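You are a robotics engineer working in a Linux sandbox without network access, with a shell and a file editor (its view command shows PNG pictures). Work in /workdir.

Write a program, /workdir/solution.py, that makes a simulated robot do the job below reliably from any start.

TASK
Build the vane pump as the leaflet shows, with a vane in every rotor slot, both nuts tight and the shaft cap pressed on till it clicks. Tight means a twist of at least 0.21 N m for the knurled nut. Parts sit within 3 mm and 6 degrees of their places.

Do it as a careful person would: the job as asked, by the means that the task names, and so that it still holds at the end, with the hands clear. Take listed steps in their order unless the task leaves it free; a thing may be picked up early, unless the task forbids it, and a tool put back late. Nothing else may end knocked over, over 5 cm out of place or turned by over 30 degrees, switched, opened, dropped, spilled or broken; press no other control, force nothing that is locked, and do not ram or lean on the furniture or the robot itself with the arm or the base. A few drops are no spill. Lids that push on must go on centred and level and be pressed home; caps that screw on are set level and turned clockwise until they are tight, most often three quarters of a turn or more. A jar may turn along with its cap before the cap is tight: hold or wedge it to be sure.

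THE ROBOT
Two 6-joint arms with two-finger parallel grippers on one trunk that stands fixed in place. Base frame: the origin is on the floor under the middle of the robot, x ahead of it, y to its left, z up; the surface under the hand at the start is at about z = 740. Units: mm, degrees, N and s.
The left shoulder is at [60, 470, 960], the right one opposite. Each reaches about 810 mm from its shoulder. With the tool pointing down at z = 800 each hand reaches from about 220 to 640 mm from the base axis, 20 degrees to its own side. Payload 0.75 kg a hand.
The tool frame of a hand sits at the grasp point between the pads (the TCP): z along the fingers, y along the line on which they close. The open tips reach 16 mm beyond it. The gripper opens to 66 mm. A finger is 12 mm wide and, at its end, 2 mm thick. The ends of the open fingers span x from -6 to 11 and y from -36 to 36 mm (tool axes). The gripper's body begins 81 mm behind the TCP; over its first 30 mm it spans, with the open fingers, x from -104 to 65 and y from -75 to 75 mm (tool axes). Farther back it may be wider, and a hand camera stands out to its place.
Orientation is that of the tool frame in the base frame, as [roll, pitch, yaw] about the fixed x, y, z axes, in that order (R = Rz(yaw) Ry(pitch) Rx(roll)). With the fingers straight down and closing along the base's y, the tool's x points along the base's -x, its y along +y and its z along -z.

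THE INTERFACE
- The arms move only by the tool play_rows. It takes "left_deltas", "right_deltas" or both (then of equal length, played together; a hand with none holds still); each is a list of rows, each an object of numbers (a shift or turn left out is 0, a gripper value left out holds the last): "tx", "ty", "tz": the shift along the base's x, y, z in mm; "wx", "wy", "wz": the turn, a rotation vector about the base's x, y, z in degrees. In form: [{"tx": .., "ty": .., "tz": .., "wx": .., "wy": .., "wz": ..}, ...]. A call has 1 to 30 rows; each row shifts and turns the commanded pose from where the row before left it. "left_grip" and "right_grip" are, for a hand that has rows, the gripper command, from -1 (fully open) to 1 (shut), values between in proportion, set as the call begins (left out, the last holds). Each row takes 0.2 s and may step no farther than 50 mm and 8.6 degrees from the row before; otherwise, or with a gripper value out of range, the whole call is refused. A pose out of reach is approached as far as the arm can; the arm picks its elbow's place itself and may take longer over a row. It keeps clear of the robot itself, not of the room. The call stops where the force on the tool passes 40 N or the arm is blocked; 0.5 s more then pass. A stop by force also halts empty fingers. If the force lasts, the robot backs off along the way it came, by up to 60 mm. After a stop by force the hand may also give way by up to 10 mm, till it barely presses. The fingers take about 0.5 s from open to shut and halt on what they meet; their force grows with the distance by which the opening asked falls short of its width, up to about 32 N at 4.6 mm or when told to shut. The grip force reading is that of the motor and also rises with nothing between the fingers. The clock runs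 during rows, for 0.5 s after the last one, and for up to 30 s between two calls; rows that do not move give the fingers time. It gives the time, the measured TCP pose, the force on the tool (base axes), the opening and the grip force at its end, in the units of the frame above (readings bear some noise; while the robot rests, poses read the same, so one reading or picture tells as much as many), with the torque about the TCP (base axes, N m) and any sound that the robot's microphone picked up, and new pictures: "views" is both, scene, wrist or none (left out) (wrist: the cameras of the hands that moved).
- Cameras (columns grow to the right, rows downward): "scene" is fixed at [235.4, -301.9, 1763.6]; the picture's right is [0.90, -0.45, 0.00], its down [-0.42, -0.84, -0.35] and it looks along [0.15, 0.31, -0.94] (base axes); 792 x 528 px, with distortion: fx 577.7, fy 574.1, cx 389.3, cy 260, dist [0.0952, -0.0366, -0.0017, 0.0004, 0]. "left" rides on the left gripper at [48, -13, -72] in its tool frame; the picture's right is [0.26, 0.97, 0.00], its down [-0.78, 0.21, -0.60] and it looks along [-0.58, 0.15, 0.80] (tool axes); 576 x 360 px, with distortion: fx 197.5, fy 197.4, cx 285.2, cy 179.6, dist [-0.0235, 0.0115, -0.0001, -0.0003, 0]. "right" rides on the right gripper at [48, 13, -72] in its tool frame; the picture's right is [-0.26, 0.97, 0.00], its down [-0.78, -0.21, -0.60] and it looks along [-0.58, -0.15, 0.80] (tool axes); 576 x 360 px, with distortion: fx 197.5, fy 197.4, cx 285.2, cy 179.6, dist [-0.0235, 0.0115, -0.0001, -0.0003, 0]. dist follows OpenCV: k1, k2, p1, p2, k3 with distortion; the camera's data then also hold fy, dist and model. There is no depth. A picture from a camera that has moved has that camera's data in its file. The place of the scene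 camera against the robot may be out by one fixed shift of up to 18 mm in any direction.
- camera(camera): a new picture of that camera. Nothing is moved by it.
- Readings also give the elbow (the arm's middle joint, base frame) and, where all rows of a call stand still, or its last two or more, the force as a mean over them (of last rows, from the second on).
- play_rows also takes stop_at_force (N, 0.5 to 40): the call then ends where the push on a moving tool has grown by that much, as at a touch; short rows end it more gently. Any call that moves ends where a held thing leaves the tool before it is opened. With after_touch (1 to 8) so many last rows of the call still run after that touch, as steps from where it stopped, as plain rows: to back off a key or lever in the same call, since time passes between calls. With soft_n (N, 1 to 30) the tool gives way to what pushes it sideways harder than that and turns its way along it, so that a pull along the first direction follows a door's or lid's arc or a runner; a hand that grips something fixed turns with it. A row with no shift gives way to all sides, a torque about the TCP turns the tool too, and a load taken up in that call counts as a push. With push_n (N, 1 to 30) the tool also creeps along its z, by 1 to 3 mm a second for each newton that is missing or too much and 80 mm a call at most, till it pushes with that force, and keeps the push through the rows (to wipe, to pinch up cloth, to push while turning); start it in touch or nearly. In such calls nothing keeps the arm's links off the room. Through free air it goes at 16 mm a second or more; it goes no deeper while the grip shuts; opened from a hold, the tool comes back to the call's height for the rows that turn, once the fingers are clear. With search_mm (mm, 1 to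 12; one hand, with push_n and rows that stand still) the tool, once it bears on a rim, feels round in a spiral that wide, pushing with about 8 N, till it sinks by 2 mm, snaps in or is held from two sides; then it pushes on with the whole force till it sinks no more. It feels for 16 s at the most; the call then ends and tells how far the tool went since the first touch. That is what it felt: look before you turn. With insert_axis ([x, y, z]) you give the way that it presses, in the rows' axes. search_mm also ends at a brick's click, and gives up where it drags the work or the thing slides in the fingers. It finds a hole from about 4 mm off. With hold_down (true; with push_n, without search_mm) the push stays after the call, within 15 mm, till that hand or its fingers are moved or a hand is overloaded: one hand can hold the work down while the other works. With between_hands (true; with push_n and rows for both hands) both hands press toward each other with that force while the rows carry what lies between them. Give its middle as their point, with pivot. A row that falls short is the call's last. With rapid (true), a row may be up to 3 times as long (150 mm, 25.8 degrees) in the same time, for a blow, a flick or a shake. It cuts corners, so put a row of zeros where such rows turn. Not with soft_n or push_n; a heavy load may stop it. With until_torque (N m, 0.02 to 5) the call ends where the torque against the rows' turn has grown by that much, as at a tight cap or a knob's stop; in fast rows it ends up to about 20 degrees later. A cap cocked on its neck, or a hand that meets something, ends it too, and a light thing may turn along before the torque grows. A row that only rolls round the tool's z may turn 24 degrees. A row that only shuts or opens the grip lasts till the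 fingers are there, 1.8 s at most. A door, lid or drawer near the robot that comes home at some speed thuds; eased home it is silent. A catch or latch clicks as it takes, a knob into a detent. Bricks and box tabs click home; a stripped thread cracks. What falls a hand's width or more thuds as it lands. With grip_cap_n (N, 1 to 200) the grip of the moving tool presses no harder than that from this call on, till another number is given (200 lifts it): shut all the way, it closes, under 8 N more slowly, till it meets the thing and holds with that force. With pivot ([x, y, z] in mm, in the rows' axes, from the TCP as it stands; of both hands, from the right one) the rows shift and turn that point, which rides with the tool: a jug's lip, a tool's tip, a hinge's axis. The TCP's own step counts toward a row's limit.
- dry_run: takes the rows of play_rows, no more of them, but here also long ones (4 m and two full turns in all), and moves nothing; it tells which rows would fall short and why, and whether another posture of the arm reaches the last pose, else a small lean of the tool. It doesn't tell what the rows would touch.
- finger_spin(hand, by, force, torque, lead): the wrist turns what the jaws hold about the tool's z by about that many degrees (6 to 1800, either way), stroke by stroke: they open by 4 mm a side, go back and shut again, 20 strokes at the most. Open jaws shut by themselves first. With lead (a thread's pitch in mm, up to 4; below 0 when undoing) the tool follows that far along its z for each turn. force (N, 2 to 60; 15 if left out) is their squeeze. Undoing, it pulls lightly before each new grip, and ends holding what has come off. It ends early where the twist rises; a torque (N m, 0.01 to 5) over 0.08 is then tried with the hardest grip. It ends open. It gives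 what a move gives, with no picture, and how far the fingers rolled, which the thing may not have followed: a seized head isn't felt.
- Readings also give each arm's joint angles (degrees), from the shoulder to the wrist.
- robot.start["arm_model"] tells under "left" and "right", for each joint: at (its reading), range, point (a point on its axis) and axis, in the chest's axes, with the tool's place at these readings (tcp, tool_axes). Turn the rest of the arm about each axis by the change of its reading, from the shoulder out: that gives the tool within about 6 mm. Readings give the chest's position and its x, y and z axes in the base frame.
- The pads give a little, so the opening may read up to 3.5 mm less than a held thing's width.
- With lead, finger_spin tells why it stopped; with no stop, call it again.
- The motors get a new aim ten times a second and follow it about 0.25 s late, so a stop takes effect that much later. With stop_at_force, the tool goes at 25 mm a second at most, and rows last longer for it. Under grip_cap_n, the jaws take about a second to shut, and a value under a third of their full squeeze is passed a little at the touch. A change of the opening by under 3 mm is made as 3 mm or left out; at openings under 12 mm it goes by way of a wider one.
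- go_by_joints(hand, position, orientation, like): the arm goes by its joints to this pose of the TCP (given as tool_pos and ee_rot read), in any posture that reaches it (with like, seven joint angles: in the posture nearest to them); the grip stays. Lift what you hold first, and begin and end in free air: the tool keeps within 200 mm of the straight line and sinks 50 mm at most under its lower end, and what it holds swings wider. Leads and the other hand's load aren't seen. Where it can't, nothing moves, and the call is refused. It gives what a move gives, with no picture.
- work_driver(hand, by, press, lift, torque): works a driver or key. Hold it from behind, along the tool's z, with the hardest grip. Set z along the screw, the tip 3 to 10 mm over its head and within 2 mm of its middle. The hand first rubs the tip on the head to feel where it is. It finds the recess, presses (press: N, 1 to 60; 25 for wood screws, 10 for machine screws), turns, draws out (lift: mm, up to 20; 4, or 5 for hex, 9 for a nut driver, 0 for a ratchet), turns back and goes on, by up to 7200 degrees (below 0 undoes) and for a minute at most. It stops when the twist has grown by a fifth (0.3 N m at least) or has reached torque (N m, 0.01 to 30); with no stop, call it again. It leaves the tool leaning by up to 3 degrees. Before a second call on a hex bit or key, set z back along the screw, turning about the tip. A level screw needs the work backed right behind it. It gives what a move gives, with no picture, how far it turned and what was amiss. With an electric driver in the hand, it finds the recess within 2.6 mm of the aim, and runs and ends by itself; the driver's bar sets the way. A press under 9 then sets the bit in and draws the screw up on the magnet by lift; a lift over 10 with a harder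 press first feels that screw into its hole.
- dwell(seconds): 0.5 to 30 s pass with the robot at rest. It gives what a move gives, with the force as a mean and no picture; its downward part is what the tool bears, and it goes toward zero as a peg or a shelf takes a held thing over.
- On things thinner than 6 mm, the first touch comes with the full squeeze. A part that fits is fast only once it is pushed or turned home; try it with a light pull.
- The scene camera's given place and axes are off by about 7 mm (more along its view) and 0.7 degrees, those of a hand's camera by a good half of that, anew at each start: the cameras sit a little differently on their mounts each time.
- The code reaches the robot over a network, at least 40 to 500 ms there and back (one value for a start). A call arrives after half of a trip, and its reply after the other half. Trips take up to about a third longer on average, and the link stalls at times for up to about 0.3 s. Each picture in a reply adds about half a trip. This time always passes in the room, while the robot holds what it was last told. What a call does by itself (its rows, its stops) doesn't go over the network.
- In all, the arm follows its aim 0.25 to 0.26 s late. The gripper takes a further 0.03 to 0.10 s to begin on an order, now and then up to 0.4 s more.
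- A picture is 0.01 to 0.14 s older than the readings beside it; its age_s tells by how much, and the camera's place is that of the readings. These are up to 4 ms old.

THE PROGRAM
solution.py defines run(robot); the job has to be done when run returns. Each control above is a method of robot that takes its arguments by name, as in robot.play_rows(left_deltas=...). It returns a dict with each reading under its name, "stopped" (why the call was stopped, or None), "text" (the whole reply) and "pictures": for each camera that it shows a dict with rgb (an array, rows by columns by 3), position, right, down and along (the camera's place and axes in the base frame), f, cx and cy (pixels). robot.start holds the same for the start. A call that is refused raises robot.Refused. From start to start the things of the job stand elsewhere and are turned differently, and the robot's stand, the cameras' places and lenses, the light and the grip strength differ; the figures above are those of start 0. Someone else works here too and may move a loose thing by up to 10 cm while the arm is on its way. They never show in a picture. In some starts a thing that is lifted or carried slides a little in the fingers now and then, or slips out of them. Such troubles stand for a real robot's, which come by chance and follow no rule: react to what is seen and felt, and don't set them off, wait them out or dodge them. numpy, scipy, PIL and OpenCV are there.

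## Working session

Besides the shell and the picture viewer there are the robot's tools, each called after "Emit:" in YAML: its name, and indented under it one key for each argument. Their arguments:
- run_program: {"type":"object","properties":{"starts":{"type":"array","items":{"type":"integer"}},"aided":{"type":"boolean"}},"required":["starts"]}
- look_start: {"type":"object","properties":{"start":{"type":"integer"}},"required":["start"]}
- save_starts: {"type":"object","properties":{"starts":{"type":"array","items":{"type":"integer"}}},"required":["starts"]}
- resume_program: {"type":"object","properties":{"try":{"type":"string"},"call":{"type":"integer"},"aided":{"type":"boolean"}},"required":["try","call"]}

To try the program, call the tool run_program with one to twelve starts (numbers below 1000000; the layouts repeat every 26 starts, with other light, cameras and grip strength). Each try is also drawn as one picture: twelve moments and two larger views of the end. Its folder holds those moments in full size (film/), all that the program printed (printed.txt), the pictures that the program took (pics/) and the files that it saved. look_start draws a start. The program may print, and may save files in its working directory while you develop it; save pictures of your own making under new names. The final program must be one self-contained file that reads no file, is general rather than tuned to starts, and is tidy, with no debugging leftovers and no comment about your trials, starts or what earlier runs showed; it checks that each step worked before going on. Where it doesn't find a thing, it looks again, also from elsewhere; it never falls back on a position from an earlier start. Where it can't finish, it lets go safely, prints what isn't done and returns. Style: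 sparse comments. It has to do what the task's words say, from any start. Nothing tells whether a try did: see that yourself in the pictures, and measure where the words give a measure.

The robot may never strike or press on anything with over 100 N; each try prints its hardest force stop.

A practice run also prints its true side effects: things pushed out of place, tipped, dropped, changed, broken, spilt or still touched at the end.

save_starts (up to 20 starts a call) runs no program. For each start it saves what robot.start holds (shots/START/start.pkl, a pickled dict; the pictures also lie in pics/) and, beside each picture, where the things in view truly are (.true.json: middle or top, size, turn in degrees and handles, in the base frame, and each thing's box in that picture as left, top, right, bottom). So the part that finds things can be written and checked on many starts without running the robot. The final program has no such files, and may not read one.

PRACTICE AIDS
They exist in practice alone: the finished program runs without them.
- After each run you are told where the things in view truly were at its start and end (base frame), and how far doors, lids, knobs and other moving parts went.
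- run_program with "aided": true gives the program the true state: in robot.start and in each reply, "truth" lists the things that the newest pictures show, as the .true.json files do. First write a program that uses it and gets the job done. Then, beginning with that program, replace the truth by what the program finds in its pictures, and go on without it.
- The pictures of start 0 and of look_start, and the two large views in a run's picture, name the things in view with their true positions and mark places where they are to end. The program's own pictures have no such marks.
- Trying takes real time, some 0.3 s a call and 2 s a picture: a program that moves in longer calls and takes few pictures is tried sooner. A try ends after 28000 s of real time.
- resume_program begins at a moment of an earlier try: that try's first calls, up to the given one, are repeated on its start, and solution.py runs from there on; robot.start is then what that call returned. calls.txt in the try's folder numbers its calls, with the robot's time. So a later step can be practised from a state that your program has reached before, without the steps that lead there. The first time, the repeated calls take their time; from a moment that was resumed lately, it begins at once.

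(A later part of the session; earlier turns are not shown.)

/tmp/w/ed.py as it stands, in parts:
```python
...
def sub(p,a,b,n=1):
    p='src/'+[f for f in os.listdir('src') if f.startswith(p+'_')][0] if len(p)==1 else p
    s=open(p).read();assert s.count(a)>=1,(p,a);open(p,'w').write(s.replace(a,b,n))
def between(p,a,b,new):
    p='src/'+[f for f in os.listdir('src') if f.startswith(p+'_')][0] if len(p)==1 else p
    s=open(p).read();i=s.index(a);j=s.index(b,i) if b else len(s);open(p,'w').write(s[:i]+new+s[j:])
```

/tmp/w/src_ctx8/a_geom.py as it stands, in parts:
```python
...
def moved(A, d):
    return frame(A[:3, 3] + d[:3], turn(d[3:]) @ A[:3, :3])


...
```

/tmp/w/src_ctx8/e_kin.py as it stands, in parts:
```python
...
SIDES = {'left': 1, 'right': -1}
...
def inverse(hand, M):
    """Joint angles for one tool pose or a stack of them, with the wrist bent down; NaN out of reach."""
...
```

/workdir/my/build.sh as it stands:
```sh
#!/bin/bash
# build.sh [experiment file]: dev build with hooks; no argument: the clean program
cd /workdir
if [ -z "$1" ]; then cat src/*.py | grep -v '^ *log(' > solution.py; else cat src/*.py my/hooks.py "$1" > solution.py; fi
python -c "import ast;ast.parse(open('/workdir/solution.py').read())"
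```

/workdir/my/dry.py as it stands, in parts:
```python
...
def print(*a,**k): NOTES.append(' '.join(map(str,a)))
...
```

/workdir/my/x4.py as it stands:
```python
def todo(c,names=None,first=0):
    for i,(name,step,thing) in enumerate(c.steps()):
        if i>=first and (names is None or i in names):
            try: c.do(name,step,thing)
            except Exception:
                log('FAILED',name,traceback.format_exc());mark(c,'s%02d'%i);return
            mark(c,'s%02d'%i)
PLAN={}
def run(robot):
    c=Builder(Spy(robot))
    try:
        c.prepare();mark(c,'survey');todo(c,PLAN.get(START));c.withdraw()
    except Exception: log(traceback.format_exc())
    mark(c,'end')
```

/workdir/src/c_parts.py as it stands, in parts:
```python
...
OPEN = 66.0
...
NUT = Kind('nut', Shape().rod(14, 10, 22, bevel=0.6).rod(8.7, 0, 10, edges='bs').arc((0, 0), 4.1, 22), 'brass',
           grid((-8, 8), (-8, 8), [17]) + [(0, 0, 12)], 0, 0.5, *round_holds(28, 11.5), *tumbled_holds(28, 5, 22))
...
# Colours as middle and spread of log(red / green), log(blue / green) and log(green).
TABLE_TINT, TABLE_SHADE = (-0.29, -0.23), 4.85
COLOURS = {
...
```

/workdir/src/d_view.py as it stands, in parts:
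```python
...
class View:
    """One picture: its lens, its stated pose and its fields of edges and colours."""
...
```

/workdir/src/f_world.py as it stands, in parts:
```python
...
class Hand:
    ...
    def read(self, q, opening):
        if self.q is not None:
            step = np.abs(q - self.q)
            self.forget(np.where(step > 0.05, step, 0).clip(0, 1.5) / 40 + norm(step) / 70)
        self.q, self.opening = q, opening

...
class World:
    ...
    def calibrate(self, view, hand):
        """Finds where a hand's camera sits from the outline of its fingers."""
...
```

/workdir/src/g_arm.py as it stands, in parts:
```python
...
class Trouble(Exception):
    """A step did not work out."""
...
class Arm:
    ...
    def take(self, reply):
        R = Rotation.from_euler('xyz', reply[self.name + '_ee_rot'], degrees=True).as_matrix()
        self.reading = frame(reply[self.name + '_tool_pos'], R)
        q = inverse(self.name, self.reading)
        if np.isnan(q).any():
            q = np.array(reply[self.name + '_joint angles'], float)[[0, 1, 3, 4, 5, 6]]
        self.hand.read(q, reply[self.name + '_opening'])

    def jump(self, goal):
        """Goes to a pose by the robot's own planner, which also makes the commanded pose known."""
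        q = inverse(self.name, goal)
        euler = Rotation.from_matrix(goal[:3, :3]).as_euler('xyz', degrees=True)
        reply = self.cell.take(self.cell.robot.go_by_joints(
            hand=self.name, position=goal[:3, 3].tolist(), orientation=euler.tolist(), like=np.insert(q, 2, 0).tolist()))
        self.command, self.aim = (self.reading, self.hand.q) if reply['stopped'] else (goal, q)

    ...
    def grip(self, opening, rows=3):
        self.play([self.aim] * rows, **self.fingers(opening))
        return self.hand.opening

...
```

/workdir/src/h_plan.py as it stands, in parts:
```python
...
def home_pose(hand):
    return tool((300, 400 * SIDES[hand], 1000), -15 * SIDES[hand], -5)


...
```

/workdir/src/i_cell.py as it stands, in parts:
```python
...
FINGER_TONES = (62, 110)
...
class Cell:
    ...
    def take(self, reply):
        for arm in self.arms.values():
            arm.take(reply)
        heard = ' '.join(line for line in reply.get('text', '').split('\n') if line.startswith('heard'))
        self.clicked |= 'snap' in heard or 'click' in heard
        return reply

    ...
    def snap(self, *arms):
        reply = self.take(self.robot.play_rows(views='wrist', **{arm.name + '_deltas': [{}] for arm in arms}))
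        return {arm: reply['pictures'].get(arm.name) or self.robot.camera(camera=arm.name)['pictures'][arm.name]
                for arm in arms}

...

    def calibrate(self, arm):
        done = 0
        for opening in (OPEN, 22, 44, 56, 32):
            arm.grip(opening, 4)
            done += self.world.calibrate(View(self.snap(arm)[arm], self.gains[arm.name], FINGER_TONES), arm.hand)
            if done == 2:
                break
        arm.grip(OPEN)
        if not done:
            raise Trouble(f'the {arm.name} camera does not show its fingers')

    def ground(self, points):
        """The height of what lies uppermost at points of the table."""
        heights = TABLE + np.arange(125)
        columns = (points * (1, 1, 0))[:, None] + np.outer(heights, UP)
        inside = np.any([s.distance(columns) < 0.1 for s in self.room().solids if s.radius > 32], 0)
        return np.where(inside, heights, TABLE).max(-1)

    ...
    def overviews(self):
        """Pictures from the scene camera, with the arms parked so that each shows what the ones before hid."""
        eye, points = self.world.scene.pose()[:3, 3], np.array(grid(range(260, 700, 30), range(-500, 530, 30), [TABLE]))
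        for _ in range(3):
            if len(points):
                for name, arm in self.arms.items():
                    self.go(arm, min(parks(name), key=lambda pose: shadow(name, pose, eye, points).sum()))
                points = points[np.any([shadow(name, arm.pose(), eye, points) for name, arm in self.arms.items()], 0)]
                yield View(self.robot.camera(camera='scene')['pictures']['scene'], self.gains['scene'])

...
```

```bash
cd /workdir && grep -n "def parks" -A14 src/h_plan.py; grep -n "def home_pose" -A4 src/*.py; python - <<'E'
exec(open('/tmp/w/ed.py').read())
sub('c',"(-0.29, -0.23), 4.85","(-0.29, -0.23), 4.9")
between('i','    def calibrate(self, arm):','    def ground(','''    def calibrate(self, arm):
        """Fits a hand's camera to its fingers at two openings, against another background if need be."""
        done = 0
        for pose in (home_pose(arm.name), moved(home_pose(arm.name), (60, 0, -40, 0, 15, 0))):
            arm.jump(pose)
            for opening in (OPEN, 22, 44, 56, 32):
                if done < 2:
                    arm.grip(opening, 4)
                    done += self.world.calibrate(View(self.snap(arm)[arm], self.gains[arm.name], FINGER_TONES), arm.hand)
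            arm.grip(OPEN)
            if done:
                return
        raise Trouble(f'the {arm.name} camera does not show its fingers')

''')
sub('i','''        for name, arm in self.arms.items():
            arm.jump(home_pose(name))
            self.calibrate(arm)''','''        for arm in self.arms.values():
            self.calibrate(arm)''')
sub('g',"        self.hand.read(q, reply[self.name + '_opening'])\n","        self.hand.read(q, reply[self.name + '_opening'])\n        if self.aim is None:\n            self.command, self.aim = self.reading, q\n")
E
cat > /tmp/w/q.py <<'E'
exec(open('/tmp/w/z.py').read())
for n in SIDES:
    p=moved(home_pose(n),(60,0,-40,0,15,0));print(home_pose(n).round(2),inverse(n,p),p.round(2))
E
python /tmp/w/q.py; my/build.sh my/x4.py
```

```text
177:def parks(hand):
178-    side = SIDES[hand]
179-    return [tool((230, 640 * side, 1020), 42 * side, -10), home_pose(hand), tool((250, 170 * side, 1060), -55 * side, -5)]
180-
181-
182-def shadow(hand, pose, eye, points):
183-    """Which points an arm at a tool pose hides from eye."""
184-    joints = np.vstack([chain(hand, inverse(hand, pose))[2][1:4], pose[:3, 3]])
185-    links = np.vstack(np.linspace(joints[:-1], joints[1:], 8)) - eye
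186-    along = links @ ((points - eye) / norm(points - eye, axis=1)[:, None]).T
187-    return ((along > 0) & ((links ** 2).sum(1)[:, None] - along ** 2 < 80 ** 2)).any(0)
188-
189-
190-def viewpoints(hand, target, distances, elevations, aims=(6, 14, 22)):
191-    """Tool poses from which the hand's camera has target clear of its fingers."""
src/h_plan.py:173:def home_pose(hand):
src/h_plan.py-174-    return tool((300, 400 * SIDES[hand], 1000), -15 * SIDES[hand], -5)
src/h_plan.py-175-
src/h_plan.py-176-
src/h_plan.py-177-def parks(hand):
[[  -0.96    0.26   -0.08  300.  ]
 [   0.26    0.97    0.02  400.  ]
 [   0.09    0.     -1.   1000.  ]
 [   0.      0.      0.      1.  ]] [ 11.45   6.59 103.55   2.59  89.57  -4.19] [[ -0.91   0.25  -0.34 360.  ]
 [  0.26   0.97   0.02 400.  ]
 [  0.33  -0.07  -0.94 960.  ]
 [  0.     0.     0.     1.  ]]
[[  -0.96   -0.26   -0.08  300.  ]
 [  -0.26    0.97   -0.02 -400.  ]
 [   0.09    0.     -1.   1000.  ]
 [   0.      0.      0.      1.  ]] [ 11.45   6.59 103.55   2.59  89.57  -4.19] [[  -0.91   -0.25   -0.34  360.  ]
 [  -0.26    0.97   -0.02 -400.  ]
 [   0.33    0.07   -0.94  960.  ]
 [   0.      0.      0.      1.  ]]
```

Emit:
run_program:
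  starts: [221,220]
  aided: true

```text
start 221: the program ran to its end; ended at 2437 s after 1126 calls; force stops 0; side effects: none; picture: runs/044_start221/film.png
truly, at the start (base frame, mm): bronze wear plate middle [450.0, 275.0, 762.0], turned -76.0 degrees; cam ring middle [566.0, 87.0, 758.0], turned 50.0 degrees; steel port plate middle [551.0, 300.0, 762.0], turned -76.0 degrees; pump cover middle [407.0, 453.0, 761.0], turned 21.0 degrees; dowel pin middle [647.0, -139.0, 778.0], turned -95.0 degrees; dowel pin middle [643.0, -179.0, 778.0], turned -95.0 degrees; pump shaft middle [638.0, -229.0, 791.0], turned -95.0 degrees; slotted rotor middle [626.0, -298.0, 777.0], turned -95.0 degrees; pump vane middle [565.0, -132.0, 770.0], turned -5.0 degrees; pump vane middle [562.0, -168.0, 770.0], turned -5.0 degrees; pump vane middle [558.0, -203.0, 770.0], turned -5.0 degrees; pump vane middle [555.0, -239.0, 770.0], turned -5.0 degrees; pump vane middle [552.0, -275.0, 770.0], turned -5.0 degrees; pump vane middle [548.0, -311.0, 770.0], turned -5.0 degrees; knurled nut middle [491.0, -51.0, 752.0], turned 120.0 degrees; knurled nut middle [377.0, -294.0, 751.0], turned 90.0 degrees
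truly, at the end (base frame, mm): bronze wear plate middle [480.0, 50.0, 806.0], turned -90.0 degrees; cam ring middle [480.0, 50.0, 821.0], turned 90.0 degrees; steel port plate middle [480.0, 50.0, 836.0], turned -90.0 degrees; pump cover middle [480.0, 50.0, 849.0], turned 91.0 degrees; dowel pin middle [467.0, 15.0, 818.0], turned -56.0 degrees; knurled nut middle [467.0, 85.0, 865.0], turned 79.0 degrees; knurled nut middle [493.0, 15.0, 865.0], turned 168.0 degrees; shaft cap middle [480.0, 50.0, 872.0], turned 94.0 degrees; ribbed board middle [485.0, 351.0, 749.0], turned -76.0 degrees; pump parts holder middle [599.0, -225.0, 753.0], turned -95.0 degrees

start 220: the program ran to its end; ended at 1743 s after 783 calls; force stops 1, the hardest at 40 N; side effects: none; picture: runs/044_start220/film.png
truly, at the start (base frame, mm): bronze wear plate middle [485.0, 117.0, 762.0], turned -96.0 degrees; cam ring middle [352.0, 152.0, 751.0], turned 19.0 degrees; steel port plate middle [589.0, 106.0, 762.0], turned -96.0 degrees; pump cover middle [569.0, 262.0, 767.0], turned -158.0 degrees; dowel pin middle [504.0, -301.0, 778.0], turned -103.0 degrees; dowel pin middle [494.0, -340.0, 778.0], turned -103.0 degrees; pump shaft middle [483.0, -389.0, 791.0], turned -103.0 degrees; slotted rotor middle [461.0, -456.0, 777.0], turned -103.0 degrees; pump vane middle [424.0, -283.0, 770.0], turned -13.0 degrees; pump vane middle [415.0, -318.0, 770.0], turned -13.0 degrees; pump vane middle [407.0, -353.0, 770.0], turned -13.0 degrees; pump vane middle [399.0, -388.0, 770.0], turned -13.0 degrees; pump vane middle [391.0, -423.0, 770.0], turned -13.0 degrees; pump vane middle [382.0, -458.0, 770.0], turned -13.0 degrees; knurled nut middle [380.0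, -24.0, 751.0], turned -39.0 degrees; knurled nut middle [346.0, -202.0, 751.0], turned 57.0 degrees
truly, at the end (base frame, mm): bronze wear plate middle [480.0, -100.0, 806.0], turned -90.0 degrees; cam ring middle [480.0, -100.0, 821.0], turned -90.0 degrees; steel port plate middle [480.0, -100.0, 836.0], turned -90.0 degrees; pump cover middle [480.0, -100.0, 849.0], turned 90.0 degrees; pump shaft middle [480.0, -100.0, 827.0], turned -91.0 degrees; knurled nut middle [380.0, -24.0, 751.0], turned -39.0 degrees; knurled nut middle [493.0, -135.0, 865.0], turned 126.0 degrees; shaft cap middle [671.0, -509.0, 748.0], turned 55.0 degrees; pump parts holder middle [444.0, -380.0, 753.0], turned -103.0 degrees; ribbed board middle [544.0, 176.0, 749.0], turned -96.0 degrees
```

```bash
cd /workdir; cat my/sum.sh my/lg.sh; my/sum.sh 044 | sed 's/[0-9]* s[0-9][0-9];//g'
```

```text
#!/bin/bash
# sum.sh run [start]: the events of a dev run
for d in /workdir/runs/$1_start${2:-*}; do echo "## ${d##*/}"; grep -h "PRINT\|FAILED\|STOPPED\|heard\|checkpoint\|Error" $d/log.txt | sed 's/=== checkpoint //; s/ call [0-9]* cpu [0-9]*//; s/ \+/ /g; s/Traceback.*//; s/PRINT [^:]*: the/!/; s/STOPPED play_rows stopped in row [0-9]* /STOP/; s/; the commanded.*//; s/(the re.*//;s/TEXT //' | cut -c1-${W:-90} | head -${N:-45} | tr '\n' ';' | sed 's/\.[0-9] / /g; s/; /;/g'; echo; done
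#!/bin/bash
# lg.sh rundir t0 t1 [grep -v pattern]
awk -v a=$2 -v b=$3 '$1+0>=a && $1+0<=b' /workdir/runs/$1/log.txt | grep -v "${4:-^$}" | cut -c1-${W:-150} | sed 's/  */ /g'
## 044_start220
 48 survey;1530 ! fingers have lost the nut;1568 STOP(right hand): the held thing left the tool;1569 ! fingers have lost the nut;1608 ! fingers have lost the nut;1646 STOP(right hand): the force on the tool passed its limit at 40 N ;1647 ! fingers have lost the nut;1672 ! fingers have lost the nut;1725 ! fingers have lost the nut;1725 FAILED tightening nut 1 ;1742 end;
## 044_start221
 68 survey;1408 ! cover is not where it was;2416 heard: snap;2437 end;
```

```bash
cd /workdir && grep -n "checkpoint" runs/044_start220/log.txt | tail -4; my/lg.sh 044_start220 1370 1650 " mv \|look" | cut -c1-170
```

```text
663:1202.4 === checkpoint s13 call 590 cpu 150
711:1293.9 === checkpoint s14 call 631 cpu 158
932:1725.5 === checkpoint s15 call 777 cpu 173
943:1742.5 === checkpoint end call 783 cpu 174
1384.5 NUT 0 z 58.3 o 27.5 short 0.5 effort 0.5 0 [0 0 0] [13 10 3] TRUE [493 -135 871] yaw -133 tilt 0
1395.4 NUT 1 z 57.8 o 27.5 short 0.3 effort 0.6 0 [-0.1 -0.2 0.4] [6 4 -0] TRUE [493 -135 871] yaw 77 tilt 0
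1401.9 seen 57.1 0.75 TRUE [493 -135 871] yaw 77 tilt 0
1407.8 NUT 2 z 56.6 o 27.5 short 0.2 effort 0.3 0 [-0.3 0.2 0.4] [12 12 -1] TRUE [493 -135 870] yaw -73 tilt 0
1418.6 NUT 3 z 56.1 o 27.5 short 0.6 effort 0.6 0 [-0.2 0.4 0.5] [16 14 -0] TRUE [493 -135 870] yaw 137 tilt 0
1429.4 NUT 4 z 55.6 o 27.5 short 0.5 effort 0.5 0 [-0.5 1.1 0.8] [13 11 -0] TRUE [493 -135 869] yaw -13 tilt 0
1440.4 NUT 5 z 55.1 o 27.5 short 0.4 effort 0.4 0 [-0.2 1.4 1.2] [17 14 -1] TRUE [493 -135 869] yaw -163 tilt 0
1446.9 seen 55.2 0.76 TRUE [493 -135 869] yaw -163 tilt 0
1452.8 NUT 6 z 54.7 o 27.5 short 0.4 effort 0.3 0 [-0.1 2 1.2] [14 11 -1] TRUE [493 -135 868] yaw 46 tilt 0
1463.7 NUT 7 z 54.2 o 27.5 short 0.1 effort 0.0 0 [0.1 1.5 1.2] [12 11 -0] TRUE [493 -135 868] yaw -104 tilt 0
1474.5 NUT 8 z 53.7 o 27.5 short 0.4 effort 0.3 0 [0.4 1.7 1.1] [18 14 -2] TRUE [493 -135 867] yaw 106 tilt 0
1485.3 NUT 9 z 53.1 o 27.5 short 0.3 effort 0.4 0 [0.5 2.2 1] [15 12 -2] TRUE [493 -135 867] yaw -44 tilt 0
1491.8 seen 53.1 0.77 TRUE [493 -135 867] yaw -44 tilt 0
1497.8 NUT 10 z 52.6 o 27.5 short 0.3 effort 0.2 0 [0.5 2.8 0.7] [13 11 -3] TRUE [493 -135 866] yaw 166 tilt 0
1508.6 NUT 11 z 52.1 o 27.5 short 0.2 effort 0.3 0 [1.3 2.2 0.6] [18 13 -0] TRUE [493 -135 866] yaw 16 tilt 0
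1519.5 NUT 12 z 51.6 o 27.5 short 0.6 effort 0.7 0 [1.6 2.3 0.4] [15 12 -2] TRUE [493 -135 865] yaw -134 tilt 0
1530.5 PRINT tightening nut 1: the fingers have lost the nut
1534.0 grip r 31.0 -> 30.8 [0.1 0.3 -0.1]
1539.5 stroke right -150
1557.3 NUT 0 z 51.1 o 27.8 short 1.0 effort 1.2 0 [0 0 0] [4 5 -2] TRUE [493 -135 865] yaw 132 tilt 0
1568.1 STOPPED play_rows stopped in row 21 (right hand): the held thing left the tool; the commanded pose is now the measured one
1568.1 TEXT stopped in row 21 (right hand): the held thing left the tool; the commanded pose is now the measured one
1569.2 PRINT tightening nut 1: the fingers have lost the nut
1574.6 stroke right -150
1590.5 NUT 0 z 51.0 o 27.8 short 0.9 effort 1.1 150 [0 0 0] [4 4 -2] TRUE [493 -135 865] yaw 130 tilt 0
1600.0 NUT 1 z 51.0 o 25.0 short 2.3 effort 3.0 220 [-0.1 -0.4 1.1] [-24 -18 3] TRUE [493 -135 865] yaw 130 tilt 0
1604.4 seen 51.5 0.77 TRUE [493 -135 865] yaw 129 tilt 0
1608.4 PRINT tightening nut 1: the fingers have lost the nut
1611.9 grip r 32.0 -> 32.5 [0.2 -0.3 -0.3]
1617.0 stroke right -150
1629.5 NUT 0 z 51.2 o 27.5 short 1.2 effort 1.8 290 [0 0 0] [-11 -8 -1] TRUE [493 -135 865] yaw 129 tilt 0
1637.2 NUT 1 z 51.0 o 26.8 short 1.6 effort 2.4 360 [-0.4 0.3 0.6] [-17 -14 4] TRUE [493 -135 865] yaw 128 tilt 0
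1641.6 seen 51.5 0.79 TRUE [493 -135 865] yaw 128 tilt 0
1646.0 STOPPED play_rows stopped in row 13 (right hand): the force on the tool passed its limit at 40 N (the readings are from after the stop); the co
1646.0 TEXT stops so far: 1, the hardest at 40 N
1646.0 TEXT stopped in row 13 (right hand): the force on the tool passed its limit at 40 N (the readings are from after the stop); the commanded pose 
1647.0 TEXT stops so far: 1, the hardest at 40 N
1647.0 PRINT tightening nut 1: the fingers have lost the nut
1648.0 TEXT stops so far: 1, the hardest at 40 N
1649.9 TEXT stops so far: 1, the hardest at 40 N
1649.9 grip r 28.2 -> 28.0 [0.3 0.2 -0.3]
```

```bash
cd /workdir && my/lg.sh 044_start220 1508 1730 "TEXT\|stroke" | cut -c1-130 | head -90
```

```text
1508.6 mv r 19 c [498 -137 885] miss [-1.9 -0.3 -0.6] 0.9 Fz -0
1508.6 NUT 11 z 52.1 o 27.5 short 0.2 effort 0.3 0 [1.3 2.2 0.6] [18 13 -0] TRUE [493 -135 866] yaw 16 tilt 0
1514.1 mv r 19 c [495 -132 884] miss [-2.5 -2.7 -0.2] 0.5 Fz 0
1519.5 mv r 19 c [498 -137 884] miss [-2.8 0.4 -0.5] 0.9 Fz -2
1519.5 NUT 12 z 51.6 o 27.5 short 0.6 effort 0.7 0 [1.6 2.3 0.4] [15 12 -2] TRUE [493 -135 865] yaw -134 tilt 0
1525.0 mv r 19 c [495 -132 883] miss [-3 -2.1 -0.5] 0.6 Fz -0
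1530.5 mv r 19 c [498 -137 883] miss [-13.1 7.6 -1.4] 4.2 Fz -3
1530.5 PRINT tightening nut 1: the fingers have lost the nut
1534.0 grip r 31.0 -> 30.8 [0.1 0.3 -0.1]
1536.0 mv r 5 c [485 -129 903] miss [-2.9 -3.6 -1] 0.6 Fz -6
1537.4 mv r 2 [497 -160 938] miss [-2 -5.2 -0.8] 0.6 Fz -5
1539.5 look 266 r[1.1 -3.1 -2.4] body:0.89/86 nut:0.84/55
1545.6 mv r 21 [493 -135 909] miss [2.7 0.5 3.6] 0.8 Fz 1
1547.7 look 267 r[-0.8 -0.9 -1.7] body:0.75/115
1550.5 mv r 5 [493 -135 883] miss [0 0.2 0.1] 0.2 Fz 2
1551.5 look 268 r[-0.2 0.1 0] body:0.76/127
1557.3 mv r 19 c [496 -139 883] miss [-0.5 0.9 -1.2] 1.1 Fz -2
1557.3 NUT 0 z 51.1 o 27.8 short 1.0 effort 1.2 0 [0 0 0] [4 5 -2] TRUE [493 -135 865] yaw 132 tilt 0
1562.8 mv r 19 c [493 -135 882] miss [-0.2 -0.5 -2.9] 0.2 Fz 0
1568.1 STOPPED play_rows stopped in row 21 (right hand): the held thing left the tool; the commanded pose is now the measured one
1569.2 mv r 19 c [496 -139 884] miss [-20.6 10.6 -5.4] 21.8 Fz -2
1569.2 PRINT tightening nut 1: the fingers have lost the nut
1571.2 mv r 5 c [475 -128 903] miss [-0.5 -0.1 -2.6] 0.3 Fz -4
1572.5 mv r 2 [502 -158 937] miss [1.4 -3.1 -2.1] 0.4 Fz -5
1574.6 look 269 r[0.6 -2.8 -2.2] body:0.88/93 nut:0.85/60
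1580.3 mv r 19 [493 -135 908] miss [1 0.2 -1.3] 0.2 Fz 3
1581.4 look 270 r[-1 -0.5 -2.6] body:0.80/109
1583.8 mv r 4 [493 -135 882] miss [0.5 0.5 -0.2] 0.1 Fz 3
1584.8 look 271 r[0.1 -0.1 0.9] body:0.76/128
1590.5 mv r 19 c [497 -139 882] miss [0.6 -0.4 -0.9] 1.1 Fz -2
1590.5 NUT 0 z 51.0 o 27.8 short 0.9 effort 1.1 150 [0 0 0] [4 4 -2] TRUE [493 -135 865] yaw 130 tilt 0
1596.5 mv r 19 c [494 -135 882] miss [-0.5 0.4 -2.4] 0.4 Fz -2
1600.0 mv r 9 c [496 -136 883] miss [-6.7 -5.3 -3.3] 3.4 Fz 3
1600.0 NUT 1 z 51.0 o 25.0 short 2.3 effort 3.0 220 [-0.1 -0.4 1.1] [-24 -18 3] TRUE [493 -135 865] yaw 130 tilt 0
1603.4 mv r 9 c [493 -136 883] miss [0.2 -0.1 -2.1] 0.4 Fz -0
1604.4 look 272 r[-0.7 -0.9 -1.4] l[0 -0.1 0] body:0.74/222
1604.4 seen 51.5 0.77 TRUE [493 -135 865] yaw 129 tilt 0
1608.4 mv r 9 c [495 -135 884] miss [-7.8 -6.9 -3.3] 3.2 Fz 5
1608.4 PRINT tightening nut 1: the fingers have lost the nut
1611.9 grip r 32.0 -> 32.5 [0.2 -0.3 -0.3]
1613.9 mv r 5 c [487 -144 903] miss [-0.4 0 -2.3] 0.3 Fz -6
1616.0 mv r 5 [489 -161 976] miss [0.4 -0.8 -1.1] 0.1 Fz 2
1617.0 look 273 r[1.8 -0.6 -1.5] body:0.71/135 nut:0.88/49
1620.7 mv r 9 [492 -135 909] miss [0.5 -0.4 0.2] 0.2 Fz -2
1621.9 look 274 r[-1.3 -0.7 -0.7] body:0.76/112
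1624.8 mv r 4 [492 -135 883] miss [-0.1 0.7 0.5] 0.1 Fz 3
1625.8 look 275 r[-0.1 0 -0.2] body:0.76/129
1629.5 mv r 9 c [495 -136 883] miss [-0.1 0.2 -0.4] 1.3 Fz -1
1629.5 NUT 0 z 51.2 o 27.5 short 1.2 effort 1.8 290 [0 0 0] [-11 -8 -1] TRUE [493 -135 865] yaw 129 tilt 0
1633.8 mv r 9 c [492 -136 883] miss [0.2 -0.2 -1.5] 0.3 Fz -1
1637.2 mv r 9 c [495 -135 883] miss [-3.3 -3.4 0.4] 2.0 Fz 4
1637.2 NUT 1 z 51.0 o 26.8 short 1.6 effort 2.4 360 [-0.4 0.3 0.6] [-17 -14 4] TRUE [493 -135 865] yaw 128 tilt 0
1640.6 mv r 9 c [492 -135 883] miss [0.1 0 -1.8] 0.1 Fz -2
1641.6 look 276 r[-1.1 -0.7 -1.3] l[0.1 0.1 0.1] body:0.72/224
1641.6 seen 51.5 0.79 TRUE [493 -135 865] yaw 128 tilt 0
1646.0 STOPPED play_rows stopped in row 13 (right hand): the force on the tool passed its limit at 40 N (the readings are from aft
1647.0 mv r 9 c [495 -135 884] miss [-9.7 -9.1 -2] 4.2 Fz 7
1647.0 PRINT tightening nut 1: the fingers have lost the nut
1649.9 grip r 28.2 -> 28.0 [0.3 0.2 -0.3]
1651.9 mv r 5 c [486 -144 903] miss [0.4 0.6 -0.8] 0.1 Fz -4
1654.0 mv r 5 [489 -161 976] miss [0.8 0.2 0.3] 0.3 Fz 2
1655.0 look 277 r[1.9 -0.9 -1.4] body:0.71/132 nut:0.84/48
1658.1 mv r 5 [494 -136 909] miss [-1 -0.4 -0.1] 0.1 Fz -1
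1663.0 mv l 18 [402 -29 943] miss [-0.8 0.8 -2.9] 0.4 Fz 2
1665.1 look 278 r[-1.2 -0.1 -0.4] body:0.69/109
1668.2 mv r 4 [494 -136 883] miss [-0.3 1.1 0.2] 0.3 Fz 2
1669.2 look 279 r[0.1 0 0] body:0.72/116
1672.9 mv r 9 c [495 -137 883] miss [-12.2 -1.1 -1.1] 2.3 Fz 6
1672.9 PRINT tightening nut 1: the fingers have lost the nut
1676.1 grip r 28.5 -> 29.0 [-1.3 1 0.3]
1677.9 mv r 4 c [479 -138 903] miss [0.2 -1.5 -1.2] 0.3 Fz -5
1679.6 mv r 3 [494 -151 940] miss [-0.8 0.9 -0.6] 0.4 Fz 1
1680.6 look 280 r[1.9 -1.3 -0.7] body:0.62/119 nut:0.84/60
1684.3 mv r 9 [494 -135 909] miss [-0.2 -0.2 0.6] 0.1 Fz -2
1685.4 look 281 r[-0.9 -0.1 -0.8] body:0.69/109
1689.0 mv r 4 [494 -135 883] miss [-0.3 -0.4 0.3] 0.2 Fz 4
1690.0 look 282 r[0 -0.1 -0.1] body:0.73/115
1693.9 mv r 9 c [495 -137 883] miss [-1.1 0.2 -0.5] 1.2 Fz -1
1693.9 NUT 0 z 51.1 o 27.5 short 1.2 effort 1.6 430 [0 0 0] [-10 -8 -1] TRUE [493 -135 865] yaw 127 tilt 0
1698.2 mv r 9 c [494 -136 883] miss [-0.6 0.2 0.5] 0.1 Fz -2
1701.7 mv r 9 c [495 -137 883] miss [-0.8 0.7 0.5] 1.2 Fz -0
1701.7 NUT 1 z 51.0 o 27.5 short 1.1 effort 1.8 500 [0.1 0.1 -0.3] [-9 -8 -0] TRUE [493 -135 865] yaw 127 tilt 0
1706.0 mv r 9 c [494 -136 883] miss [-0.8 0.7 0.5] 0.2 Fz -1
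1707.0 look 283 r[-0.3 -0.7 -0.9] l[1.8 -1.2 1] body:0.69/131
1707.0 seen 51.3 0.76 TRUE [493 -135 865] yaw 127 tilt 0
1711.1 mv r 9 c [495 -137 883] miss [-1.6 0 -0.4] 1.2 Fz -1
1711.1 NUT 2 z 51.1 o 27.5 short 1.2 effort 1.6 570 [0.3 0 -0.5] [-10 -8 -1] TRUE [493 -135 865] yaw 127 tilt 0
1714.5 mv r 9 c [494 -136 883] miss [-0.8 0.2 0.6] 0.2 Fz -2
1718.0 mv r 9 c [495 -137 882] miss [-1.5 0.5 0.4] 0.7 Fz 1
1718.0 NUT 3 z 51.0 o 27.5 short 0.7 effort 0.8 640 [0.4 0.1 -0.6] [-9 -8 1] TRUE [493 -135 865] yaw 126 tilt 0
```

```bash
cd /workdir; for d in runs/03[789]_start* runs/044*; do echo -n "${d##*start}: "; grep -h "NUT\|stroke\|lost" $d/log.txt | awk '/stroke/{printf " |%s%s ",substr($3,1,1),$4} /lost/{printf "LOST "} /NUT/{ if ($12>0) printf "%s/%s ",$7,$11}'; echo; done | cut -c1-330
```

```text
183:  |l-130 27.3/2.5 27.3/2.0 27.3/2.2 27.3/1.9 27.3/2.2 27.3/2.1 27.3/2.3 27.3/2.0 27.3/2.0 27.3/1.8 27.3/1.8 27.3/2.1  |l-150 27.5/2.4 27.3/2.9 27.3/2.5 27.3/2.2 27.3/2.7 27.3/2.5 27.3/2.1 27.3/2.3 27.3/2.6 27.3/2.6 27.3/2.6 
185:  |r-90 27.4/2.2 27.6/2.5 27.4/2.4 27.4/2.6 27.4/2.5 27.4/2.2 27.4/2.3 27.4/2.3 27.2/2.5 27.2/2.4 27.2/2.4 27.2/2.5  |l-130 27.6/2.6 27.6/1.7 27.6/1.5 27.6/1.6 27.6/1.7 27.6/2.0 27.6/2.0 27.6/1.8 27.6/1.8 27.6/2.3 27.6/2.2 27.6/2.3 
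186:  |r-70 27.4/2.9 27.7/3.0 27.7/2.9 27.7/2.9 27.7/2.9 27.4/2.8 27.4/2.8 27.4/2.8 27.4/2.7 27.4/2.5 27.4/2.7 27.4/2.4  |l-70 27.7/2.7 27.4/2.4 27.4/2.3 27.4/2.6 27.4/2.4 27.4/2.1 27.4/2.4 27.4/2.2 27.4/2.2 27.4/2.0 27.4/2.1 27.4/2.5 
188:  |l-130 27.3/2.2 27.7/2.6 27.7/2.7 27.7/2.9 27.7/3.0 27.7/2.9 27.7/2.8 27.7/2.9 27.7/2.9 27.7/2.9 27.7/2.8 27.7/2.9  |l-150 27.7/2.4 27.3/3.0 27.3/3.0 27.3/3.0 27.3/3.2 27.3/3.1 27.3/3.0 27.3/2.9 27.3/2.9 27.3/2.9 27.3/2.8 
190:  |l-130 27.4/0.8 27.5/1.8 27.4/2.2 27.4/1.9 27.4/2.2 LOST  |l-90 LOST  |l-90 26.5/1.7 27.5/2.2 27.5/2.1 27.5/2.1 27.5/2.0 27.5/2.5 27.5/1.9  |l-150 26.5/2.1 27.5/2.6 27.5/2.5 27.5/2.5 27.5/2.5 27.4/2.6 27.5/2.4 27.5/2.4 27.5/2.0 27.4/2.1 27.4/2.1 
191:  |r-90 27.6/2.3 27.6/1.5 27.6/1.5 27.6/1.5 27.6/1.4 27.6/1.5 27.6/1.3 27.6/1.9 27.6/2.0 27.6/1.9 27.6/2.1 27.6/1.9  |l-130 27.3/2.5 27.3/1.7 27.3/2.2 27.3/2.1 27.3/2.2 27.6/1.9 27.6/1.9 27.6/1.7 27.6/1.8 27.6/1.8 27.6/1.6 27.6/1.9 
193:  |l-90 27.6/1.4 27.3/2.2 27.4/2.4 27.4/2.5 27.4/2.3 27.6/2.1 27.6/2.2 27.6/2.3 27.6/2.0 27.6/2.2 27.6/2.2 27.6/2.1  |l-150 27.6/3.9 27.6/2.2 27.6/2.0 27.6/2.0 27.6/2.1 27.6/1.9 27.6/1.6 27.6/1.9 27.6/2.0 27.6/2.2 27.6/1.8 
194:  |r-150 27.8/1.6 27.6/2.2 27.6/2.3 27.6/1.9 27.6/1.9 27.6/2.1 27.6/2.0 27.6/1.8 27.6/1.9 27.8/2.1 27.8/2.1  |r-150 27.6/1.8 27.6/2.3 27.6/1.9 27.6/2.3 27.6/1.8 27.6/1.6 27.6/2.1 27.6/1.7 27.8/1.3 27.6/1.6 27.6/1.6 
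196: 
197:  |r-90 27.6/1.0 27.6/1.4 27.6/1.7 27.3/1.5 27.3/1.4 27.3/1.4 27.3/1.2 27.3/1.3 27.3/1.2 27.3/1.2 27.3/1.3 27.3/1.3  |l-130 27.6/1.9 27.6/1.2 27.6/0.9 27.6/1.1 27.6/1.2 27.6/0.7 27.6/1.2 27.6/0.8 27.6/1.2 27.6/0.7 27.6/1.0 27.6/0.8 27.6/0.9 27.6/1.0 27.6/1.0 27.6/0.8 27.6/0.8 27.6/0.9 27.6/0.7 27.6/1.1 27.6/0.9 27.6/0.9 
198:  |l-70 27.7/2.2 27.7/1.9 27.7/2.0 27.7/2.1 27.7/2.2 27.7/2.3 27.7/2.3 27.7/2.9 27.7/2.4 27.7/2.8 27.7/2.7 27.7/2.7  |l-150 27.3/3.1 27.7/2.8 27.7/2.7 27.7/2.6 27.3/2.5 27.3/2.6 27.3/2.7 27.3/2.3 27.3/3.1 27.3/3.2 27.3/2.4 
200:  |r-150 27.6/2.4 27.6/1.6 27.6/1.7 27.6/1.3 27.6/1.8 27.6/1.5 27.6/1.3 27.6/1.1 27.6/1.5 27.6/1.4 27.6/1.1 27.6/1.3  |l-90 27.3/2.6 27.6/2.8 27.6/2.8 27.6/2.9 27.6/2.7 27.6/2.8 27.6/2.3 27.6/2.7 27.6/2.6 27.6/2.8 27.6/2.6 27.3/2.5 
196:  |r-50 27.6/2.0 27.6/2.7 27.6/2.3 27.6/2.5 27.6/1.2 27.6/2.4 27.6/2.3 27.6/2.4 27.6/2.2 27.6/1.5 27.6/2.2 27.6/2.3 27.3/2.4 27.6/2.5 27.6/2.3 27.6/2.4 27.6/2.0  |l-90 27.3/1.6 27.3/1.7 27.3/1.9 27.3/1.4 27.3/2.0 27.3/2.0 27.3/1.6 27.6/1.8 27.6/2.0 27.6/1.9 27.6/1.3 27.6/1.5 
201:  |r-150 27.5/0.5 27.5/-0.1 27.5/2.4 27.5/1.9 27.3/1.6 27.3/1.8 27.5/2.4 27.3/2.0 27.3/2.1 27.3/1.8 27.5/2.3  |r-110 27.5/0.7 27.5/-0.2 27.8/1.8 27.8/2.3 27.8/2.3 27.8/2.1 27.8/2.1 27.8/2.2 27.8/2.2 27.8/2.1 27.8/2.1 27.8/2.1 
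202:  |r-150 26.5/2.3 27.7/3.1 27.6/3.2 LOST  |r-150 27.6/2.4 27.6/2.7 27.6/2.6 27.6/2.3 27.6/2.2 27.6/2.2 27.6/2.3 27.6/2.3  |r-150 27.3/2.9 27.7/2.6 27.6/2.6 27.7/2.8 27.7/2.6 27.7/2.9 27.6/2.7 27.7/2.8 27.6/2.6 27.6/2.5 27.6/2.6 
203: 
204:  |l-130 27.4/1.7 27.6/2.4 27.6/2.0 27.4/1.6 27.6/1.9 27.6/2.1 27.6/1.9 27.6/2.0 27.6/1.8 27.6/1.6 27.6/1.8 27.6/1.6  |l-150 27.4/3.0 27.4/2.8 27.4/2.8 27.4/2.4 27.1/3.0 27.1/3.1 27.1/2.7 27.4/2.7 27.4/2.5 27.4/2.5 27.4/2.2 
205:  |r-70 27.6/0.1 27.3/2.7 27.3/2.7 27.3/2.2 27.3/2.2 27.3/2.4 27.3/2.4 27.3/2.1 27.3/2.2 27.3/2.4 27.6/2.6 27.6/2.3  |l-130 27.3/2.3 27.6/1.9 27.6/1.6 27.6/2.1 27.6/1.8 27.6/1.6 27.6/1.2 27.6/2.3 27.6/2.1 27.6/2.1 27.6/2.1 27.6/2.5 27.6/2.4 
206:  |r-90 27.5/0.2 27.5/0.0 27.4/0.4 27.5/1.6 27.5/1.8 27.5/1.9 27.5/2.2 27.5/2.0 27.5/1.9 27.5/2.3 27.5/2.5 27.5/2.5  |l-110 27.4/2.3 27.5/2.4 27.5/2.5 27.5/2.4 27.5/2.4 27.5/2.6 27.5/2.3 27.5/2.3 27.5/2.0 27.4/2.1 27.4/2.1 27.4/2.0 
207:  |r-150 27.3/0.3 27.3/0.3 27.5/2.2 27.5/2.7 27.5/2.5 27.5/3.0 27.5/2.9 27.5/2.9 27.5/2.7 27.5/2.5 27.5/2.7  |l-90 27.5/2.0 27.5/2.1 27.5/2.2 27.5/2.0 27.5/1.8 27.3/1.7 27.3/2.0 27.3/2.1 27.3/2.4 27.3/2.1 27.3/1.9 27.3/2.2 
220:  |r-150 LOST  |r-150 LOST  |r-150 27.8/1.1 25.0/3.0 LOST  |r-150 27.5/1.8 26.8/2.4 LOST  |r-150 LOST  |r-150 27.5/1.6 27.5/1.8 27.5/1.6 27.5/0.8 LOST 
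221:  |l-70 27.1/1.4 27.5/2.8 27.5/2.6 27.5/2.3 27.5/2.4 27.5/2.4 27.5/2.2 27.5/2.4 27.5/2.1 27.5/2.4 27.3/2.6 27.5/2.3  |l-150 27.5/2.3 27.3/2.5 27.3/2.4 27.3/2.0 27.3/2.3 27.3/2.2 27.3/2.2 27.3/2.0 27.3/2.3 27.3/2.3 27.3/2.1 
```

```bash
cd /workdir && python - <<'E'
import glob,re,numpy as np
for d in sorted(glob.glob('runs/03[789]_start*')+glob.glob('runs/044*')):
    L=open(d+'/log.txt').read().split('\n');o=[]
    for i,l in enumerate(L):
        if ' stroke ' in l: o.append([])
        if ' NUT ' in l and float(l.split()[11])>0:
            m=[float(x) for x in re.findall(r'miss \[(.*?)\]',L[i-1])[0].split()] if 'miss' in L[i-1] else [0,0]
            o[-1].append(np.hypot(*m[:2]))
    print(d[-3:],*['%.1f/%.1f'%(np.median(x),max(x)) for x in o if x],end=' | ')
E
grep -n "def pinches" -A10 src/h_plan.py; my/lg.sh 044_start221 560 800 " mv " | cut -c1-150 | grep -n "cam\|ring\|off\|seated\|check" | head -50
```

```text
183 4.2/4.9 3.6/4.4 | 185 4.5/5.4 2.7/3.7 | 186 1.2/1.7 3.5/4.3 | 188 1.7/1.9 2.0/2.5 | 190 4.8/5.0 1.6/7.6 1.1/6.5 | 191 4.2/5.4 1.5/3.9 | 193 1.4/2.2 2.5/3.6 | 194 3.7/4.6 1.6/2.5 | 196 | 197 1.5/1.9 3.4/4.7 | 198 3.5/5.9 2.0/5.3 | 200 3.1/3.9 2.5/4.2 | 196 1.1/1.7 3.4/4.5 | 201 1.8/2.8 3.8/4.2 | 202 1.0/8.6 1.0/1.6 4.4/5.7 | 203 | 204 1.5/2.2 1.4/4.1 | 205 5.5/6.1 1.2/3.2 | 206 2.1/3.6 1.1/1.3 | 207 2.1/3.1 3.1/3.8 | 220 4.6/8.5 2.5/4.7 1.3/1.6 | 221 1.8/3.1 2.3/2.8 | 59:def pinches(azimuths, height):
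60-    """Tool poses, by azimuth and tilt, that pinch the z axis with the fingertips down to height."""
61-    poses = np.array([[tool((0, 0, 0), a, t) for t in TILTS] for a in azimuths])
62-    lowest = (poses[..., 2, :3] @ np.array([(8.1, 0, 16.3), (-1.8, 0, 16.3)]).T).min(-1)
63-    poses[..., :3, 3] = -poses[..., :3, :3] @ PINCH
64-    poses[..., 2, 3] = height - lowest
65-    return poses
66-
67-
68-@functools.lru_cache(None)
69-def grip_poses(kind, hold):
1: 589.5 look 114 l[0 0 0] ring:0.51/229 held [14.7 -35.2 28.2] t0.7 inB [44.4 -156.2 -29.5 -10.3]
3: 601.3 look 115 l[-0.5 1.1 1.1] ring:0.71/203
4: 608.3 look 116 l[1.6 1.2 -0.7] ring:0.70/216
5: 608.3 identify ring 0.70 steel 0.57 cover 0.50
6: 612.2 look 117 l[-0.4 0.6 0.1] ring:0.68/243
7: 616.4 look 118 l[-0.1 0.6 -0.1] ring:0.65/293
9: 619.3 look 119 l[0 0 0] ring:0.66/291 held [10.7 0.2 26.3] t1.1 inB [43 -157.7 -63.5 -9.3]
10: 622.7 look 120 l[0 0 0] ring:0.63/287 held [10.7 0.2 26.3] t1.6 inB [41 -159.6 -29.7 -9.5]
11: 629.0 look 121 l[0 0 0] body:0.00/0 ring:0.65/287 held [10.6 0.2 26.4] t0.3 inB [0 -0.9 91.4 -0.2]
12: 636.1 look 122 l[0 0 0] r[-1.3 1.3 2.7] body:0.75/139 ring:0.71/350 held [10.6 0.2 26.4] t0.8 inB [-1.5 3.1 91.6 0.1]
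13: 639.1 look 123 l[0 0 0] r[-0.7 0.3 -0.4] body:0.74/138 ring:0.73/389 held [10.7 0.1 26.4] t1.3 inB [-0.6 -1 72.5 1]
14: 641.8 look 124 l[0 0 0] r[-0.1 -0.1 0] body:0.74/135 ring:0.68/383 held [10.7 0.1 26.4] t0.4 inB [-0.2 1.4 65.4 -0.3]
15: 645.5 look 125 l[0 0 0] r[0 0 -0.1] body:0.75/132 ring:0.68/386 held [10.7 0.1 26.4] t0.1 inB [-0.4 -0.1 63.4 -0.1]
16: 649.3 look 126 l[0 0 0] r[0 0 0] body:0.73/127 ring:0.69/384 held [10.5 0.1 26.5] t0.9 inB [-0.9 1.1 59.2 0.2]
17: 649.3 off [-0.9 1.1 51.2 -0.1 -0.8 0.2]
18: 653.0 look 127 l[0 0 0] r[0 0 0.1] body:0.74/126 ring:0.69/383 held [10.5 0.1 26.5] t0.3 inB [-0.6 1.3 58.6 0.1]
19: 653.0 off [-0.6 1.3 50.6 0.2 -0.3 0.1]
20: 656.8 look 128 l[0 0 0] r[0 -0.1 0] body:0.73/117 ring:0.69/385 held [10.5 0.1 26.5] t0.3 inB [-0.7 1.2 52.7 -0.1]
21: 656.8 off [-0.7 1.2 44.7 0.5 -0.2 -0.1]
22: 660.6 look 129 l[-0.1 -3.7 -3] r[0 0 0] body:0.73/109 ring:0.67/383 held [12 -0.1 23.2] t1.1 inB [-0.5 0.9 45.3 -0.1]
23: 660.6 off [-0.5 0.9 37.3 -0.8 -0.2 -0.1]
24: 664.8 look 130 l[-0.3 2.4 1.4] r[0 0.1 0] body:0.73/138 ring:0.65/373 held [10.7 0.1 26.2] t0.3 inB [-0.7 0.5 37.7 1.3]
25: 664.8 off [-0.7 0.5 29.7 0.1 -0.2 1.3]
26: 668.8 look 131 l[0.2 0.1 0.3] r[0 0 0.1] body:0.67/149 ring:0.66/353 held [10.5 0.1 26.4] t0.3 inB [-0.5 0.4 32.9 0.6]
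27: 668.8 off [-0.5 0.4 24.9 0.1 -0.2 0.6]
28: 672.6 look 132 l[-0.1 -0.1 -0.2] r[0.1 -0.2 0.1] body:0.73/158 ring:0.66/352 held [10.5 0.1 26.3] t0.6 inB [-0.4 0.2 29.2 0.8]
29: 672.6 off [-0.4 0.2 21.2 -0.2 -0.3 0.8]
30: 676.3 look 133 l[0.1 0 -0.3] r[-0.1 0.1 0] body:0.70/162 ring:0.66/344 held [10.4 0.1 26.4] t0.5 inB [-0.5 0.5 25.8 0.7]
31: 676.3 off [-0.5 0.5 17.8 -0.2 -0.1 0.7]
32: 680.1 look 134 l[-0.3 -0.2 0.5] r[-0.1 -0.1 0.1] body:0.61/187 ring:0.65/318 held [10.5 0.2 26.4] t0.4 inB [-0.1 0.1 13.9 0.2]
33: 680.1 off [-0.1 0.1 5.9 0.1 -0.3 0.2]
34: 683.8 look 135 l[0.4 0 0.5] r[-0.1 0 0.1] body:0.60/199 ring:0.66/305 held [10.5 0.3 26.4] t0.4 inB [0 0.1 9.1 0.5]
35: 683.8 off [0 0.1 1.1 0 -0.3 0.5]
36: 687.3 look 136 l[0.1 0 0.1] r[-0.1 0 0] body:0.56/202 ring:0.66/299 held [10.6 0.2 26.4] t0.6 inB [0 0 9 0.2]
37: 687.3 off [0 0 1 -0.2 -0.2 0.2]
39: 694.3 look 137 l[0.3 -0.6 -0.2] r[-0.1 -0.2 0.2] body:0.64/203 ring:0.76/281
40: 694.3 seated [-0.2 0.1 0.8 0.4 0.4 0] 0.76 TRUE [480 50 821] yaw 89 tilt 0
41: 694.3 === checkpoint s05 call 364 cpu 51
```

```bash
cd /workdir && python - <<'E'
import glob,re,numpy as np
for d in sorted(glob.glob('runs/0[234]*_start*')):
    if d.startswith('runs/040'): continue
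    try: L=open(d+'/log.txt').read().split('\n')
    except: continue
    for i,l in enumerate(L):
        if 'has slipped' in l and 'PRINT' in l or 'FAILED' in l and 'slipped' in l:
            j=max([k for k in range(i) if ' grip ' in L[k] and ' 0 ->' in L[k]] or [0])
            ev=[k for k in range(j,i) if 'STOPPED' in L[k] and 'held thing' in L[k]]
            mv=[re.findall(r'\[(.*?)\]',L[k])[0] for k in range(j,i) if ' mv ' in L[k]]
            print(d[5:],l.split('PRINT')[-1][:32],'dt %.0f'%(float(L[ev[0] if ev else i].split()[0])-float(L[j].split()[0])),re.findall(r'row \d+',L[ev[0]]) if ev else '',len(mv),mv[:1],mv[-1:])
E
```

```text
024_start39  pressing the cap on: the cap ha dt 105 ['row 8'] 43 ['247 -19 806'] ['470 51 893']
030_start111  pressing the cap on: the cap ha dt 41 ['row 2'] 14 ['503 -461 804'] ['472 -56 886']
034_start140  fitting the steel plate: the st dt 10 ['row 8'] 3 ['582 174 817'] ['360 42 794']
037_start185  fitting the cover: the cover ha dt 2 ['row 3'] 1 ['566 78 822'] ['566 78 822']
038_start197  tightening nut 1: the nut has s dt 34 ['row 2'] 12 ['499 -402 809'] ['486 -35 899']
039_start205  fitting the cam ring: the cam r dt 3 ['row 7'] 1 ['490 432 816'] ['490 432 816']
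```

```bash
cd /workdir; my/lg.sh 040_start208 0 9999 " mv \|grip" | grep -B8 -A14 "nut is not on its seat" | head -40 | cut -c1-170; cat > my/x11.py <<'E'
exec(open('/workdir/my/x4.py').read())
def exposure(p): return 1.0
PLAN={221:range(6)}
E
my/build.sh my/x11.py
```

```text
2014.3 look 446 r[0 0 0.3] l[-0.1 0.1 0] body:0.60/309 nut:0.65/107 held [7.8 0.4 25] t0.8 inB [34.2 11.7 63.6 -99.2]
2017.5 look 447 r[-0.1 -0.2 -0.4] l[-0.1 -0.1 0.1] body:0.58/304 nut:0.65/109 held [7.9 0.3 25.1] t1.0 inB [35.7 13 62.5 -100.6]
2021.3 look 448 r[-0.1 -0.2 -0.4] l[-0.1 0.1 -0.1] body:0.59/305 nut:0.66/107 held [7.5 0.7 25.5] t0.4 inB [35 11.1 59 -99]
2021.3 off [1.9 0.3 0 -0.5 -0.1 1]
2024.8 look 449 r[-0.1 -0.1 -0.3] l[-0.1 0 0] body:0.60/309 nut:0.71/88 held [8.5 0.6 28] t1.5 inB [35.5 11.3 56.2 -97.7]
2024.8 off [1.6 0.8 -2.8 1.2 0.3 2.3]
2033.0 look 450 r[0.2 -1.1 -6.8] l[0.1 0.3 -0.1] body:0.59/234 nut:0.35/110
2033.0 seated [0.1 -0.3 0.2 0.4 0 0] 0.35 TRUE [493 -35 872] yaw 152 tilt 0
2033.0 PRINT tightening nut 1: the nut is not on its seat
2037.5 look 451 r[1.1 0.6 -3.2] body:0.52/38
2037.5 in [0.22]
2043.7 look 452 r[-0.3 0.3 -5.2] body:0.44/87
2043.7 in [0.24]
2047.0 look 453 r[0.7 2.2 0.8] 
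2047.0 try [490 6 858] 0.55
2053.6 look 454 l[0 0 0] 
2059.9 look 455 l[0 0 0] 
2059.9 fits 1/0.37/t89/-4 -16/0.10/t109/-6 -18/0.13/t118/-6 -20/0.14/t38/-6 -23/0.12/t109/8
2059.9 try [492 30 858] 0.50
2062.5 look 456 l[0 0 0] 
2068.5 look 457 l[0 0 0] 
2068.5 fits -19/0.11/t93/-5 -28/0.13/t97/-4
2068.5 try [477 68 848] 0.49
```

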